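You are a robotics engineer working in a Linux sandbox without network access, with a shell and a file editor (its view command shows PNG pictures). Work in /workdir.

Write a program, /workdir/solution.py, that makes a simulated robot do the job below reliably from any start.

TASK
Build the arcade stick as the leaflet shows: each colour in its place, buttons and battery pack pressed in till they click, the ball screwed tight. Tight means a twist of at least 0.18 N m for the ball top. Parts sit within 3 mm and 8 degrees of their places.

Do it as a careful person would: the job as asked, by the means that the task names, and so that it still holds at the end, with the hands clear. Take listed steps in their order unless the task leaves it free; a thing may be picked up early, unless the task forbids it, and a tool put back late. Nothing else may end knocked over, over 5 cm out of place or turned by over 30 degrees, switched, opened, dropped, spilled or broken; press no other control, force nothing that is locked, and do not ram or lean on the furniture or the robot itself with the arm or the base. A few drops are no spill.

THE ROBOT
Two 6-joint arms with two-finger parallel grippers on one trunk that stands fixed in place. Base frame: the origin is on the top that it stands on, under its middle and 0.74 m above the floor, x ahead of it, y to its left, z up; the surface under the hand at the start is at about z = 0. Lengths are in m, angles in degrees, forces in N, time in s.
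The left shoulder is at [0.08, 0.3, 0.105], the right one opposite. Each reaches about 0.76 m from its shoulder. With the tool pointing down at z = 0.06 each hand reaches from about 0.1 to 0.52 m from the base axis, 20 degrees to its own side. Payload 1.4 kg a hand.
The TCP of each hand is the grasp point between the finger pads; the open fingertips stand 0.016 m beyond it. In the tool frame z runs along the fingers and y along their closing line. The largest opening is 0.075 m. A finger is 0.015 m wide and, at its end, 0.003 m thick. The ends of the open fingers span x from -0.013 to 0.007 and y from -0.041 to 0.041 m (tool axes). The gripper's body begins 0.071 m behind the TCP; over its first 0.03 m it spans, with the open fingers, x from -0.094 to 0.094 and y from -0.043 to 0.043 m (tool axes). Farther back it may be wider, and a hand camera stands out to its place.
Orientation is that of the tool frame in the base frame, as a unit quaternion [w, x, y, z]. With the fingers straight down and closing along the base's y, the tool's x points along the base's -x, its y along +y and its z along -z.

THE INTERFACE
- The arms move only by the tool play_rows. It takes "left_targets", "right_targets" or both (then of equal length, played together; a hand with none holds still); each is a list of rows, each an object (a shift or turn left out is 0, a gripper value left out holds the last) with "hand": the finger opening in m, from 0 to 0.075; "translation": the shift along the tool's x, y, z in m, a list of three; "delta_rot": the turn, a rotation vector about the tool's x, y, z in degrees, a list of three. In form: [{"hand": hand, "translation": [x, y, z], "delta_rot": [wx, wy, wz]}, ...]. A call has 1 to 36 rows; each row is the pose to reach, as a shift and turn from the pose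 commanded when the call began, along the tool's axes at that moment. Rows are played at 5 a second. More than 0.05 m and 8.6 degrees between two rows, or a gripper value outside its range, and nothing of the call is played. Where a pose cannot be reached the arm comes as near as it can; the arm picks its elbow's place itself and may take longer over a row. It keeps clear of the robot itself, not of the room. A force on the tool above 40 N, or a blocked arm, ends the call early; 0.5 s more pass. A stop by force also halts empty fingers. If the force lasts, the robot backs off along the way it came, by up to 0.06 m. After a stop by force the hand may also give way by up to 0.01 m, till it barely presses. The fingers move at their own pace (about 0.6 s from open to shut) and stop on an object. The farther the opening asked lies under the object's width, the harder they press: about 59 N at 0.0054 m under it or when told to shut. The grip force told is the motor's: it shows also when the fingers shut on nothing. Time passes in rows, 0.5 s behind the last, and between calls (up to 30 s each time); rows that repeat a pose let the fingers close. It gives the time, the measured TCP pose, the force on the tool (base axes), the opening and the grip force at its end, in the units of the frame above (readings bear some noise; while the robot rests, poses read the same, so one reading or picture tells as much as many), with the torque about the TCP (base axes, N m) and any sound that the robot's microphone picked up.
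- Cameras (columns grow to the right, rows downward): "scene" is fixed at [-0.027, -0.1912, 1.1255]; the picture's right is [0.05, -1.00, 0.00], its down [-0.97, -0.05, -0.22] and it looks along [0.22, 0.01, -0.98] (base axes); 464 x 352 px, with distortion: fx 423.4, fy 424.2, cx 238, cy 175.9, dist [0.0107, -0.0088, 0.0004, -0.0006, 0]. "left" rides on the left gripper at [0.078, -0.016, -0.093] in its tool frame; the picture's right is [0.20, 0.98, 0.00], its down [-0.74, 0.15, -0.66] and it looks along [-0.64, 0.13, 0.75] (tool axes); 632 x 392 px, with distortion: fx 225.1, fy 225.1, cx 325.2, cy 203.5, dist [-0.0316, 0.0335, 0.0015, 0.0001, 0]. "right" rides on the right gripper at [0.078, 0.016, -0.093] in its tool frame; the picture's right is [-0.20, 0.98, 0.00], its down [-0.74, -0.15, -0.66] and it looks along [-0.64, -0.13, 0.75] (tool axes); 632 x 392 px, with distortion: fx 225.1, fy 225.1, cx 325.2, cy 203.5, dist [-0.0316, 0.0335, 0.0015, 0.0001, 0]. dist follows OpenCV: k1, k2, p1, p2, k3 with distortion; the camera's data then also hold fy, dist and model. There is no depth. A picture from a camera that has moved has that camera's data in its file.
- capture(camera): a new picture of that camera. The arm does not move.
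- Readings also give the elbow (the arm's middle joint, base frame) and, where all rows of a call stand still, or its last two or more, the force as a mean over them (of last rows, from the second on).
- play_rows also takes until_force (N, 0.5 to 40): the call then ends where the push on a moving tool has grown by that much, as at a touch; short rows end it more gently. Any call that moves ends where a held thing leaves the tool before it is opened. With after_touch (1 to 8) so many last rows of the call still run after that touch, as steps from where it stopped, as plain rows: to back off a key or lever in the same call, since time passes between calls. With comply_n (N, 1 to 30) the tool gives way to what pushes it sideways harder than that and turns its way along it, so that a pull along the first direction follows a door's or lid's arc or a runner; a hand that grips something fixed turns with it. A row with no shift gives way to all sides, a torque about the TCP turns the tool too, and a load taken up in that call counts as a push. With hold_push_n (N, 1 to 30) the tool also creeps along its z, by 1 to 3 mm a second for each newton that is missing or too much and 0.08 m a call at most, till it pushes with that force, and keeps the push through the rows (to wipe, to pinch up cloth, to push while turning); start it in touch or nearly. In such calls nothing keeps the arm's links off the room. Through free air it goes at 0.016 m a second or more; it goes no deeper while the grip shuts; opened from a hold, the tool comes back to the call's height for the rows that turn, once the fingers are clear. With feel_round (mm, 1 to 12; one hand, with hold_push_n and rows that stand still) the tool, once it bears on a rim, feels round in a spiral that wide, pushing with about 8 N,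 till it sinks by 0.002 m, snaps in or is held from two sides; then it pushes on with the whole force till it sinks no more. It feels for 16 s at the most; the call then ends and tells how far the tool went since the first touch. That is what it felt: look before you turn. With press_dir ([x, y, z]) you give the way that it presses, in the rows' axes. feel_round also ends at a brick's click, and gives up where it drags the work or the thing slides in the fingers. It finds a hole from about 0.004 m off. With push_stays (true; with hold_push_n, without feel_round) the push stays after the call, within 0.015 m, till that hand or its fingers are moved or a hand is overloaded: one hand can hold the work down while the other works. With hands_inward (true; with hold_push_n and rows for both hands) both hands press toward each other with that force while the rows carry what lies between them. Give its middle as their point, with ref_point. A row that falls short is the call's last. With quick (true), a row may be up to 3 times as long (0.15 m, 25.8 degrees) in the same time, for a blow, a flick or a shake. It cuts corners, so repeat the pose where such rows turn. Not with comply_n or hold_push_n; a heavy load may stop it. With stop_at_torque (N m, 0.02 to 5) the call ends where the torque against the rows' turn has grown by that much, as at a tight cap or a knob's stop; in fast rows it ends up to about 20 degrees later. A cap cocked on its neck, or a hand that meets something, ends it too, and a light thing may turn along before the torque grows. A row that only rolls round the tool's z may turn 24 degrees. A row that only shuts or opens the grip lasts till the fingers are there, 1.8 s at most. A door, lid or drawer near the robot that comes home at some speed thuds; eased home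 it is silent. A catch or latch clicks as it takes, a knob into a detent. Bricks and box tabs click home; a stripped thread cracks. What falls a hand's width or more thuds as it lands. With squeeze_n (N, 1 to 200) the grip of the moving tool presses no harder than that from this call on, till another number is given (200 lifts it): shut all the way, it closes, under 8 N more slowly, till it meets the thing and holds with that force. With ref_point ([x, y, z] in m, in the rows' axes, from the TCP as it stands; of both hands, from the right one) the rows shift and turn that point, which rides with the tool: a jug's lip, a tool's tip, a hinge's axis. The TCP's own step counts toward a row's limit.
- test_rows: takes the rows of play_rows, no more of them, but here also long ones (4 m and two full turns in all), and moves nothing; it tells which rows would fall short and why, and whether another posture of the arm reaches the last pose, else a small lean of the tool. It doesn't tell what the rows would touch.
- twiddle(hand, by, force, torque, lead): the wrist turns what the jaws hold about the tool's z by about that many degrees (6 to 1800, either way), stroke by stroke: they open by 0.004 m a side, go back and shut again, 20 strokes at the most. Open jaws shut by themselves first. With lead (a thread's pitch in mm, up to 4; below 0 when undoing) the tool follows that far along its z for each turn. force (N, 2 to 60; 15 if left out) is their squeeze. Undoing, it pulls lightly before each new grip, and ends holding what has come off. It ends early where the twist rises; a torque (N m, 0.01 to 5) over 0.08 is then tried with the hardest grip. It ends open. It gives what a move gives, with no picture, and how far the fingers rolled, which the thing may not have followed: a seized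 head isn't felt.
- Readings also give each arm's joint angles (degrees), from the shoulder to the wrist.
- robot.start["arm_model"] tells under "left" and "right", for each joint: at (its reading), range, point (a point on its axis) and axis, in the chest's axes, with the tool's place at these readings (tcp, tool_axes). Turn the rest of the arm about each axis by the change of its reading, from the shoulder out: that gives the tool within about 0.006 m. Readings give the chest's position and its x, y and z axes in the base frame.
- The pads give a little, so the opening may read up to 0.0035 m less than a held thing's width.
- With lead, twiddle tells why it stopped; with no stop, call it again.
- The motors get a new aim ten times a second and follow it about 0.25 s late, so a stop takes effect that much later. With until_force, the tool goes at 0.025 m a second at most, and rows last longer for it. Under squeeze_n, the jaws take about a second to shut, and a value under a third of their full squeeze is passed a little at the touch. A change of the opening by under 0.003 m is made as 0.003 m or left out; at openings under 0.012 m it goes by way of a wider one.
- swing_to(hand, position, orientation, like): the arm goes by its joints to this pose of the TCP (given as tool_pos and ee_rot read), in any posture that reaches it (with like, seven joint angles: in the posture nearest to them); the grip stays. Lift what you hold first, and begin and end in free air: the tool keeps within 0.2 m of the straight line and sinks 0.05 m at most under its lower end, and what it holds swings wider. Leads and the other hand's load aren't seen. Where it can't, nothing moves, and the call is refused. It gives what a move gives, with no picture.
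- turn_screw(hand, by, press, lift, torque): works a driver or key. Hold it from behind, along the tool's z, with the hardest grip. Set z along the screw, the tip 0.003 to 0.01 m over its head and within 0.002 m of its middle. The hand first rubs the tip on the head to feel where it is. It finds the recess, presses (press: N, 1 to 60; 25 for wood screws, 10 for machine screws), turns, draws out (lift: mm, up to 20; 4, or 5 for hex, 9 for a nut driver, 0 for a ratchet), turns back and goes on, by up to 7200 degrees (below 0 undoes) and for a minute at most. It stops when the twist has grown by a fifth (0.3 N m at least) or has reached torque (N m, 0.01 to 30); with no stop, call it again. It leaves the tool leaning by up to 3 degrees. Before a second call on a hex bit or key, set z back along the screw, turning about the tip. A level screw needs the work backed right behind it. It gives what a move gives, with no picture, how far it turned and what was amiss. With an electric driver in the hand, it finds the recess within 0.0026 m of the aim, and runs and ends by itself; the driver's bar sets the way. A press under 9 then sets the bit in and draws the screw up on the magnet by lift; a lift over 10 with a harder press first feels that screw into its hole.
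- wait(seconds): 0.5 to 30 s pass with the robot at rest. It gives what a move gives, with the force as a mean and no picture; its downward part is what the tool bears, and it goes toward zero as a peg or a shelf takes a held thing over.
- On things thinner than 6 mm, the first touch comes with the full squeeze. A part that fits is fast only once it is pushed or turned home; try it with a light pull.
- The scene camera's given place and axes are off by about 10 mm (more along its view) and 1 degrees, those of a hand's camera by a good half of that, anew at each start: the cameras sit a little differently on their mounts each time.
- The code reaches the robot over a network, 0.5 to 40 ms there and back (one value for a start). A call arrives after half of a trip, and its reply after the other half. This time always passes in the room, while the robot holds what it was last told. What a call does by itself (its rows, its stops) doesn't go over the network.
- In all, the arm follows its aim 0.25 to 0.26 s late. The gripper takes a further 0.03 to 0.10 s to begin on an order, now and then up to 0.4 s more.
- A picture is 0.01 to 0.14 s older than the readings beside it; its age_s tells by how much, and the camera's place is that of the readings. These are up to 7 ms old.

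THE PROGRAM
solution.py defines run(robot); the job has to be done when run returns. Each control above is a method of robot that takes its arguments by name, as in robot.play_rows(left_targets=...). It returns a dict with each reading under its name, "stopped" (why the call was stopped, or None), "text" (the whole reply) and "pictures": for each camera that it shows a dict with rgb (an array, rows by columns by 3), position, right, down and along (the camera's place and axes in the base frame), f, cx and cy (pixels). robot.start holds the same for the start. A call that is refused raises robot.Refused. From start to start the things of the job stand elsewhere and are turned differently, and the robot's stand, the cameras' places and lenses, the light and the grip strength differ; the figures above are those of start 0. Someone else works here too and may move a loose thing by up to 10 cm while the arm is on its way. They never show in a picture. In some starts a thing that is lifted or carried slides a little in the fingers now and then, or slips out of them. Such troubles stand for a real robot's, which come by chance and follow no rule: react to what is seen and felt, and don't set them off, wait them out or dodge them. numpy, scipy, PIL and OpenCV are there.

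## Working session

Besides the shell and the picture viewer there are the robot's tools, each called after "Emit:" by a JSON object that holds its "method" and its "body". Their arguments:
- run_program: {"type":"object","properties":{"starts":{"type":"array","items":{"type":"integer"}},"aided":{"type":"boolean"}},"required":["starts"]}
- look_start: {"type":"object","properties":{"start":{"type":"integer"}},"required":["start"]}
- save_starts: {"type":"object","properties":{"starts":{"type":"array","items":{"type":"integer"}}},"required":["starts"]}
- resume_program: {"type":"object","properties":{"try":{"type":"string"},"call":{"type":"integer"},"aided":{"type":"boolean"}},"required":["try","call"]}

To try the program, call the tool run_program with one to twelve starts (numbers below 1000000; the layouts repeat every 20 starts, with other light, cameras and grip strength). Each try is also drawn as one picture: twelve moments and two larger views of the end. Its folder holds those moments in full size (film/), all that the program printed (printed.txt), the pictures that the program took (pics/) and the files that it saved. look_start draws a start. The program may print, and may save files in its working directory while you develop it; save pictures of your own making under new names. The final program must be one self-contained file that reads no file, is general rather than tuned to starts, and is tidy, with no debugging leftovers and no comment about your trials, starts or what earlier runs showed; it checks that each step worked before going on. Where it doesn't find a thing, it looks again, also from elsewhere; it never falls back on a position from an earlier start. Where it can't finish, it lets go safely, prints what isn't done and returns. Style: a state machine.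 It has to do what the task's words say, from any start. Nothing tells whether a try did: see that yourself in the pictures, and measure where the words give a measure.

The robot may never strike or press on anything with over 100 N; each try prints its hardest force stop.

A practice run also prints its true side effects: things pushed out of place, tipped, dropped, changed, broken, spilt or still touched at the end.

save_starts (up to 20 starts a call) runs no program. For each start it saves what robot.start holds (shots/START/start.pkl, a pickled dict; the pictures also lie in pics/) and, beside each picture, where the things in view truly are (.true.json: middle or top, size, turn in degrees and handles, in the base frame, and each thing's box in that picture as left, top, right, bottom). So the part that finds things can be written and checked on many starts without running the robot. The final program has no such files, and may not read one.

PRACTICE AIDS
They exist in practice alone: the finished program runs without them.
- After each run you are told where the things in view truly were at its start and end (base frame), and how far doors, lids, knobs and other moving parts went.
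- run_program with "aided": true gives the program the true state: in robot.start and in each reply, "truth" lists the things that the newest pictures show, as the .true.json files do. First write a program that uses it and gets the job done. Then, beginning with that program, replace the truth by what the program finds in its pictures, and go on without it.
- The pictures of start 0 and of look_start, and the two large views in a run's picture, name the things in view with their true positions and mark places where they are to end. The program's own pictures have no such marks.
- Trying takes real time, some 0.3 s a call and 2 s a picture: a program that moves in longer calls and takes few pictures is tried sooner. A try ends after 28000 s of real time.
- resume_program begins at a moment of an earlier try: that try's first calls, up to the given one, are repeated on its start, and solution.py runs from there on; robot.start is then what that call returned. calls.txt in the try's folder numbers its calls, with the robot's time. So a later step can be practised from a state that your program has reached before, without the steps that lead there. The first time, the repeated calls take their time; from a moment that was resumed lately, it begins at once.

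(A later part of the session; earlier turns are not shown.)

```bash
cd /workdir && cat src/s6.py src/s7.py src/dev.py
```

```text
class Bench:
    """The arms and what is known of the table."""

    def __init__(self, robot):
        self.robot = robot
        self.arms = [Arm(robot, name) for name in SIDES]
        self.parts = [Part(*step) for step in LEAFLET]
        self.room = Room()
        self.case = self.scene = None
        self.things = []      # sightings of loose parts
        self.upset = set()    # colours of the parts that may have fallen over
        self.spots = self.room.level(0.015)[::4, ::4].reshape(-1, 3).astype(float)
        self.interest = np.zeros(len(self.spots))
        self.busy = None      # the arm that isn't parked
        self.holding = False  # whether that arm has a part

    def see_case(self, picture):
        """Maps the bare table in a picture of the scene camera; returns the fit of the case in it."""
        view = self.scene = View(picture)
        view.hidden = self.shadow([(arm, arm.q) for arm in self.arms])
        self.room.carve(view, view.table(), 2)
        guesses = [find_case(view, self.room)] + [self.case] * (self.case is not None)
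        fits = [fit_outline([(view, case_model(self.parts))], inv(view.pose) @ guess, [0.02, 0.02, 1e-4, 0.01, 0.01, 4], (8, 5, 3, 2)) for guess in guesses]
        fit = max(fits, key=lambda fit: fit.hits)
        print("overview", mm((view.pose @ fit.pose)[:2, 3]), round(yaw_of(view.pose @ fit.pose), 1), fit.hits, round(fit.share, 2))  #D
        if self.case is None or fit.beats(0.5):
            self.case = level(view.pose @ fit.pose, PANEL_HEIGHT)
        return fit

    def shadow(self, postures):
        """Mask of what arms at joint readings hide from the scene camera."""
        return self.scene.covered([carry(inv(self.scene.pose), piece) for arm, q in postures for piece in arm.body(q)], 2)

    def overview(self):
        """Takes the arms out of the scene camera's way and finds the case; returns how far it has moved."""
        self.park()
        before = self.case
        around = self.spots[np.linalg.norm(self.spots - before[:3, 3], axis=1) < 0.3]
        pixels = self.scene.project(np.vstack([self.landmarks(), around[::8]]))
        choices = [list(zip(self.arms, pair)) for pair in itertools.product((FOLDED, READY, FORWARD), repeat=2)]
        for postures in sorted(choices, key=lambda choice: sample(self.shadow(choice), pixels, 0).sum() // 8)[:4]:
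            for arm, q in postures:
                arm.fold(q)
            if self.see_case(self.robot.capture(camera="scene")["pictures"]["scene"]).beats(0.5):
                break
        return np.abs(carry(before, PANEL) - carry(self.case, PANEL)).max()

    def clearance(self, but=None, shaft=True):
        heights = self.room.tops()
        for arm, (corners, height) in itertools.product(self.arms, ((FOOT_SWEEP, 0), (FOOT_PLATE, 0.006))):
            self.room.stamp(heights, carry(arm.foot, corners), height)
        self.room.stamp(heights, carry(self.case, CASE_BODY), PANEL_HEIGHT)
        standing = [(thing.kind, thing.pose) for thing in self.things if thing is not but]
        standing += [(part.kind, self.case @ part.home) for part in self.parts if part.placed and (shaft or part.kind in HOLES)]
        for kind, pose in standing:
            self.room.stamp(heights, carry(pose, kind.corners), pose[2, 3] + kind.height)
        if shaft:
            self.room.stamp(heights, carry(self.case, SHAFT_BODY), PANEL_HEIGHT + SHAFT_LENGTH)
        return Clearance(self.room, heights)

    def park(self):
        if self.busy:
            self.travel(self.busy, READY)
            self.busy.fold(FOLDED)
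            self.busy = None

    def call_up(self, arm):
        """Gets an arm ready, the other one raised out of its way."""
        self.park()
        self.arms[arm is self.arms[0]].fold(RAISED)
        arm.fold(READY)
        arm.anchor()
        self.busy = arm

    def travel(self, arm, q, hand=None):
        """Takes an arm to joint readings by the clearest of a few ways, the other arm parked."""
        if self.busy is not arm:
            self.call_up(arm)
        clearance, opening = self.clearance(), max(arm.opening, hand or 0)
        azimuths = arm.side * np.array([arm.q[0], q[0], (arm.q[0] + q[0]) / 2, 0])
        vias = [None] + [(foot(arm.side) @ turn("z", azimuth) @ shift(0.26))[:2, 3] for azimuth in azimuths]
        ways = [arm.way_to(q, via=via) for via in vias]
        costs = [clearance.of_arm(arm, way, opening) + 0.1 * len(way) for way in ways]
        for index in np.argsort(costs):
            if arm.passes(ways[index]):
                return arm.follow(ways[index], hand)
        raise Interrupted("no clear way")

    def vantages(self, arm):
        """Joint readings from which a hand's camera can look over the table."""
        stances = [np.r_[(foot(arm.side) @ turn("z", azimuth) @ shift(out))[:2, 3], TRAVEL_HEIGHT, 180, 0, roll]
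                   for azimuth in range(-90, 76, 15) for out in (0.2, 0.28, 0.36, 0.42) for roll in range(-105, 106, 35)]
        joints = [arm.eased_at(stance) for stance in stances]
        joints = np.array([q for q in joints if arm.allows(q) and arm.tool_at(q)[0, 3] > 0.08])
        return joints[self.clearance().cost([arm.underside(q, arm.opening) for q in joints]) < 0.1]

    def in_sight(self, arm, q, points):
        """How well the hand's camera would see each point from joint readings, from 0 to 1."""
        camera = arm.tool_at(q) @ arm.mount
        local = carry(inv(camera), points)
        seen = sample(arm.lens.hidden, arm.lens.pixels(local), 1) == 0
        return (seen & ~self.behind_case(camera, points)) * np.clip((0.42 - np.linalg.norm(local, axis=1)) / 0.15, 0, 1)

    def on_case(self, points, margin=0.0):
        return (np.abs(carry(inv(self.case), points)[:, :2]) < PANEL[:, :2].max(0) + margin).all(1)

    def behind_case(self, camera, points, margin=0.0):
        share = (PANEL_HEIGHT - points[:, 2:]) / (camera[2, 3] - points[:, 2:])
        return (share[:, 0] > 0.01) & self.on_case(points + share * (camera[:3, 3] - points), margin)

    def landmarks(self):
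        """Points on the panel's rim and at its holes."""
        return carry(self.case, np.vstack([loop(PANEL, 0.02, DARK)[:, 0]] + [[np.r_[part.home[:2, 3], 0]] * 3 for part in self.parts]))

    def visit(self, arm, vantages, gains):
        """Looks from the best of some vantages that the arm can get to."""
        for index in np.argsort(gains)[::-1][:6]:
            try:
                self.travel(arm, vantages[index], 15 * MM)
                return arm.look()
            except Interrupted:
                continue
        return None

    def view_case(self, arm, used):
        """Looks at the case from a vantage unlike those already used."""
        vantages, landmarks = self.vantages(arm), self.landmarks()
        novelty = [np.prod([min(1, 0.2 + np.abs(q - other) @ [1, 1, 0, 0, 0, 0.6] / 70) for other in used]) for q in vantages]
        return self.visit(arm, vantages, np.array([self.in_sight(arm, q, landmarks).sum() for q in vantages]) * novelty)

    def calibrate(self, arm):
        """Learns an arm's errors from views of the case; returns the views, or none if they disagree."""
        views, sightings = [], []
        while len(views) < 8 and len(sightings) < 4:
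            view = self.view_case(arm, [q for q, _ in views])
            if view is None:
                break
            views.append((arm.q, view))
            fit = fit_case(view, self.parts, self.case, wide=True)
            if fit.beats(0.67):
                sightings.append((arm.q, self.case @ inv(fit.pose)))
                worst = arm.calibrate(sightings)
        arm.calibrated = len(sightings) > 1 and worst < 5 * MM
        if not arm.calibrated:
            return []
        arm.wood = np.median([view.wood for _, view in views], axis=0)
        for q, view in views:
            view.pose = arm.tool_at(q) @ arm.mount
        return views

    def take_in(self, arm, q, view):
        """Brings the list of loose parts and the map up to date with a hand's view."""
        camera = inv(view.pose)
        self.things = [thing for thing in self.things if not is_gone(view, thing)]
        wanted = {(shape, part.colour) for part in self.parts for shape in part.shapes
                  if not part.placed and (shape is part.kind or part.colour in self.upset)}
        view.case = view.covered([carry(camera @ self.case, CASE_BODY)], 3) > 0
        for rivals in detect(view, wanted):
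            same = [thing for thing in self.things if is_same(thing, rivals[0], view)]
            if same:
                same[0].add(rivals)
            else:
                self.things.append(Thing(rivals))
        known = view.covered([carry(camera @ thing.pose, piece) for thing in self.things for piece in thing.kind.pieces], 7)
        self.room.carve(view, view.table() | ((known > 0) & (view.hidden == 0)), 0.5)
        self.interest *= 1 - 0.7 * self.in_sight(arm, q, self.spots)

    def wonder(self, near=None):
        """Marks where loose parts may lie: round a place, or anywhere within reach."""
        reach = np.min([np.linalg.norm(self.spots[:, :2] - foot(side)[:2, 3], axis=1) for side in SIDES.values()], axis=0)
        possible = (reach > 0.05) & (reach < 0.55) & (self.spots[:, 0] > 0) & ~self.on_case(self.spots)
        centre, spread = (self.case, 0.45) if near is None else (near, 0.12)
        distance = np.linalg.norm(self.spots[:, :2] - centre[:2, 3], axis=1)
        self.interest = possible * (0.03 + 1 / (1 + (distance / spread) ** 6))

    @property
    def workers(self):
        return [arm for arm in self.arms if arm.calibrated]

    def explore(self):
        """Takes the view that shows most of what is of interest; returns whether there was one."""
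        offers = []
        for arm in self.workers:
            vantages = self.vantages(arm)
            gains = np.array([self.in_sight(arm, q, self.spots) @ self.interest for q in vantages])
            offers.append((gains.max(initial=0) * (1.5 if arm is self.busy else 1), arm, vantages, gains))
        _, arm, vantages, gains = max(offers, key=lambda offer: offer[0])
        view = self.visit(arm, vantages, gains)
        if view is not None:
            self.take_in(arm, arm.q, view)
        return view is not None

    def find(self, part, likeness=0.999):
        """The thing that is most like a part, or None."""
        return max((thing for thing in self.things if thing.likeness(part) >= likeness),
                   key=lambda thing: (thing.likeness(part), thing.worth), default=None)

    def locate(self, view, kind, colour, place, span):
        """Pose of a loose part near a place in a hand's view, or None."""
        if self.behind_case(view.pose, place[None, :3, 3], kind.radius)[0]:
            view.hidden |= view.covered([carry(inv(view.pose) @ self.case, CASE_BODY)], 3)
        return locate(view, kind, colour, place, span)

    def sight_case(self, view):
        """Corrects the pose of the case by a hand's view; returns whether it was made out."""
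        for wide in (False, True):
            fit = fit_case(view, self.parts, self.case, wide)
            print("   case", mm(to_step(inv(self.case) @ view.pose @ fit.pose)), fit.hits, round(fit.share, 2))  #D
            if fit.beats(0.6 if wide else 0.54):
                self.case = view.pose @ fit.pose
                return True
        return False


# ---------------------------------------------------------------- planning

TILTS = (0, 10, -10, 20, -20, 30, -30)
LEANS = (10, -10, 17, -17)
HOVER = 0.055        # of the fingertips above the table, for a look at a part
MARGINS = (8 * MM, 3 * MM)   # by which the hand may stray from a pose without meeting the robot
DETOUR = 25          # the cost of setting a part down on the way
CROWDED = 120        # a cost at which the hand would meet something


@dataclass
class Stance:
    """A way to hold a part that stands at a place; the lower the cost, the better."""
    cost: float
    arm: Arm
    kind: Kind
    place: np.ndarray
    grasp: np.ndarray
    poses: list          # of the tool, highest first
    verdicts: dict = field(default_factory=dict)   # whether it is in reach, by margin


class Planner:
    """Chooses the arm and the way of holding a part."""

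    def __init__(self, bench, part, kind, thing=None):
        self.bench, self.part, self.kind = bench, part, kind
        self.table, self.panel = bench.clearance(but=thing), bench.clearance(shaft=part.kind in HOLES)

    def stances(self, arm, places, grasp, heights, opening, clearance, drawback):
        """The stances, best first, with the fingertips going between two heights."""
        found = []
        for place in places:
            poses = [with_tips_at(place @ grasp, height) for height in heights]
            joints = [arm.joints_for(pose) for pose in poses]
            room = min(joint_room(q) for q in joints)
            if room > 2 and all(arm.allows(q) for q in joints):
                cost = clearance.of_arm(arm, joints, opening) + max(0, 8 - room) + abs(joints[-1][5]) / 100
                cost += sum(8 * np.exp(-(np.linalg.norm(to_step(inv(pose) @ poses[-1])[3:]) / 20) ** 2)
                            for pose in self.part.shunned if apart(pose, poses[-1]) < 0.04)
                found.append(Stance(cost + drawback(joints[-1], place), arm, self.kind, place, grasp, poses))
        return sorted(found, key=lambda stance: stance.cost)

    def on_table(self, arm, places, grasp):
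        def hidden(q, place):
            return 10 * self.bench.behind_case(arm.tool_at(q) @ arm.mount, place[None, :3, 3] + [0, 0, self.kind.waist / 2], 0.01)[0]

        return self.stances(arm, places, grasp, (HOVER, 0), self.kind.width + BERTH, self.table, hidden)

    def on_panel(self, arm, grasp):
        part, kind, case, landmarks = self.part, self.part.kind, self.bench.case, self.bench.landmarks()

        def blind(q, _):
            return 12 * max(0, 0.5 - self.bench.in_sight(arm, q, landmarks).mean())

        entry = (case @ part.entry)[2, 3] + kind.tips
        heights = entry + 0.012, max(entry - STAGES[kind][-1] * MM, PANEL_HEIGHT + 0.005)
        return self.stances(arm, kind.turned(level(case @ part.home, 0)), grasp, heights, kind.width + RELEASE, self.panel, blind)

    def first_in_reach(self, stances, margins=MARGINS):
        """The best of the stances that the robot finds clear of itself, with the first margin that allows one."""
        for margin, stance in itertools.product(margins, stances[:8]):
            if stance.cost < CROWDED and margin not in stance.verdicts:
                stance.verdicts[margin] = self.in_reach(stance, margin)
            if stance.verdicts.get(margin):
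                return stance
        return None

    def in_reach(self, stance, margin):
        arm, (highest, lowest) = stance.arm, stance.poses
        if arm is not self.bench.busy:
            self.bench.call_up(arm)
        if not self.bench.holding and abs(arm.opening - self.kind.width - BERTH) > 4 * MM:
            arm.grip(self.kind.width + BERTH)
        corners = [shift(x, y) @ pose for pose in (highest, shift(z=-0.008 - margin) @ lowest)
                   for x, y in margin * np.array([(1, 0), (0, 1), (-1, 0), (0, -1)])]
        joints = [np.clip(arm.joints_for(pose), JOINT_LOW + 0.1, JOINT_HIGH - 0.1) for pose in corners]
        return arm.passes([READY, READY + [joints[0][0], 0, 0, 0, 0, joints[0][5]]] + joints, strict=False)

    def pick(self, place):
        """The best stance for taking the part up, and whether it can be taken home in that grasp."""
        bench, kind, places = self.bench, self.kind, self.kind.turned(level(place, 0))
        offers = []   # cost, stances for taking it up, and those for putting it home if there are any
        for tilt, lean in [(tilt, 0) for tilt in TILTS] + list(itertools.product(TILTS, LEANS)):
            if offers and min(offer[0] for offer in offers) < 0.3 * abs(tilt) + (DETOUR if lean else 3) and self.best_of(offers, MARGINS[:1]):
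                break
            for arm, flip in itertools.product(bench.workers, (0, 180) if kind.tumble else (0,)):
                grasp = turn("z", flip) @ kind.grasp(tilt, lean)
                picks = self.on_table(arm, places, grasp)
                if picks:
                    awkward = 30 + 60 * grasp[0, 2] if kind.tumble else abs(tilt) * (0.6 if kind is COVER else 0.3)
                    cost = picks[0].cost + awkward + abs(lean) * 0.3 + (arm is not bench.busy)
                    fits = [] if lean or kind.tumble or (kind is BALL and tilt) else self.on_panel(arm, grasp)
                    offers += [(cost + DETOUR, picks, None)] + [(cost + fit.cost, picks, fits) for fit in fits[:1]]
        return self.best_of(offers, MARGINS) or (None, False)

    def salvage(self, place):
        """The best stance for taking the part off the panel."""
        heights, places = PANEL_HEIGHT + np.array([HOVER, 0.005]), self.kind.turned(level(place, 0))
        stances = [stance for arm in self.bench.workers for tilt in TILTS[:5] for stance in self.stances(
            arm, places, self.kind.grasp(tilt), heights, self.kind.width + WIDE_BERTH, self.table, lambda *_: 0.3 * abs(tilt))]
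        return self.first_in_reach(sorted(stances, key=lambda stance: stance.cost))

    def best_of(self, offers, margins):
        for margin, (_, picks, fits) in itertools.product(margins, sorted(offers, key=lambda offer: offer[0])[:12]):
            pick = self.first_in_reach(picks, [margin])
            if pick and (self.first_in_reach(fits, [margin]) if fits else self.rest(pick.arm, self.kind.righted(pick.grasp))):
                return pick, bool(fits)
        return None

    def fit(self, arm, grasp):
        """The best stance for putting the part in its place."""
        return self.first_in_reach(self.on_panel(arm, grasp))

    def rest(self, giver, grasp):
        """A stance for setting the part down on free table, from where an arm can take it home."""
        bench, kind = self.bench, self.part.kind
        spots = bench.spots[self.table.free(bench.spots, kind.radius + 0.02) & (bench.spots[:, 0] > 0.08)][::2]
        tries, offers = [], []
        for taker in bench.workers:
            tilt = next((tilt for tilt in (TILTS[:5] if kind is not BALL else (0,)) if self.on_panel(taker, kind.grasp(tilt))), None)
            reaches = [np.linalg.norm(spots[:, :2] - arm.foot[:2, 3], axis=1) for arm in (giver, taker)]
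            awkward = np.maximum(np.abs(reaches[0] - 0.31), np.abs(reaches[1] - 0.3))
            tries += [(how, taker, tilt, spot) for how, spot in zip(awkward, spots) if tilt is not None]
        for how, taker, tilt, spot in sorted(tries, key=lambda entry: entry[0])[:150]:
            places = [shift(*spot[:2]) @ turn("z", yaw) for yaw in range(0, 360, 20)]
            for drop in self.on_table(giver, places, grasp)[:3 if kind is PACK else 1]:
                picks = self.on_table(taker, kind.turned(drop.place) if kind is PACK else places, kind.grasp(tilt))
                if picks:
                    offers.append((drop.cost + picks[0].cost + abs(tilt) / 2 + 30 * how + (taker is not giver), drop))
            if sum(cost < 12 for cost, _ in offers) > 7:
                break
        return self.first_in_reach([drop for _, drop in sorted(offers, key=lambda offer: offer[0])])

def mm(x): return np.asarray(x)*([1e3,1e3,1e3,1,1,1] if len(x)==6 else 1e3)
# ================= development harness
import pickle, sys, time, traceback
np.set_printoptions(suppress=True, linewidth=220, precision=2)
LOG=[]
class Proxy:
    def __init__(s,r): s._r=r; s.start=r.start; s.Refused=r.Refused; s.truth=r.start.get('truth'); s.last=r.start; s.n=0; s.npic=0; s.alltruth={}; s.note_truth(r.start)
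    def note_truth(s,r):
        for t in r.get('truth') or []: s.alltruth.setdefault(t['name'],[]); s.alltruth[t['name']]=[x for x in s.alltruth[t['name']] if t['name']=='small black button' and np.hypot(x['centre'][0]-t['centre'][0],x['centre'][1]-t['centre'][1])>.01]+[t]
    def __getattr__(s,k):
        f=getattr(s._r,k)
        def call(**kw):
            r=f(**kw); s.n+=1
            e={a:b for a,b in r.items() if a!='pictures'}
            if r.get('pictures'):
                e['pictures']={c:{a:b for a,b in p.items() if a!='rgb'} for c,p in r['pictures'].items()}
                if k=='capture': s.npic+=1; s.note_truth(r); s.truth=r.get('truth')
            if 'time_s' in r and 'left_opening' in r: s.last=r
            extra=[l for l in r.get('text','').split('\n') if not l.startswith(('left_','right_','chest','time_s')) and 'joints allow' not in l and not l.startswith('stops so far') and 'every row is in reach' not in l]
            if extra and k not in('capture','test_rows'): print('   [%d %s]'%(s.n,k),' / '.join(extra)[:420])
            LOG.append(dict(call=k,kw={a:b for a,b in kw.items() if not a.endswith('_targets')},r=e,n=s.n)); return r
        return call
_look=Arm.look
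def look(self):
    v=_look(self); v.index=self.robot.npic
    LOG.append(dict(call='look',h=self.name,q=self.q.copy(),aim=self.aim.copy(),opening=self.opening,pose=v.pose.copy(),mount=self.mount.copy(),wood=v.wood,index=v.index,truth=self.robot.truth,who=sys._getframe(1).f_code.co_name,n=self.robot.n)); return v
Arm.look=look
_follow=Arm.follow
def follow(self,path,hand=None,**kw):
    q0,a0=self.q.copy(),self.aim.copy()
    try: return _follow(self,path,hand,**kw)
    finally: LOG.append(dict(call='follow',h=self.name,q0=q0,a0=a0,goal=path[-1],q=self.q.copy(),aim=self.aim.copy(),rows=len(path),who=sys._getframe(2).f_code.co_name,n=self.robot.n))
Arm.follow=follow
def mm_(x): return np.asarray(x)*([1e3,1e3,1e3,1,1,1] if len(x)==6 else 1e3)
def tr(robot,*names): return [(t['name'][:5],t['centre'],t['yaw'],t['tilt']) for t in robot.last.get('truth') or [] if t['name'] in names]
_pinit=Planner.__init__
def pinit(self,bench,part,thing=None):
    _pinit(self,bench,part,thing)
    if thing is not None: LOG.append(dict(call='snap',n=bench.robot.n,part=part.name,place=thing.pose,heights=bench.room.heights.astype(np.float16),case=bench.case,things=[(t.kind.width,t.kind.height,t.colour,t.pose,t is thing) for t in bench.things],placed=[p.placed for p in bench.parts],arms=[(a.base,a.offsets,a.mount,a.elbow_room,a.calibrated) for a in bench.arms]))
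Planner.__init__=pinit
_run=globals().get('experiment') or run
def run(robot):
    so=sys.stdout; sys.stdout=open('out.txt','w',buffering=1); t=time.time(); p=Proxy(robot); LOG.append(dict(call='start',truth=p.truth))
    try: _run(p)
    except Exception: traceback.print_exc(file=sys.stdout)
    finally:
        print('END calls',p.n,'pics',p.npic,'real',round(time.time()-t),'sim',p.last['time_s']); sys.stdout.close(); sys.stdout=so; pickle.dump(LOG,open('log.pkl','wb'))
        print(''.join(open('out.txt').readlines()[-2:])[-200:])
```

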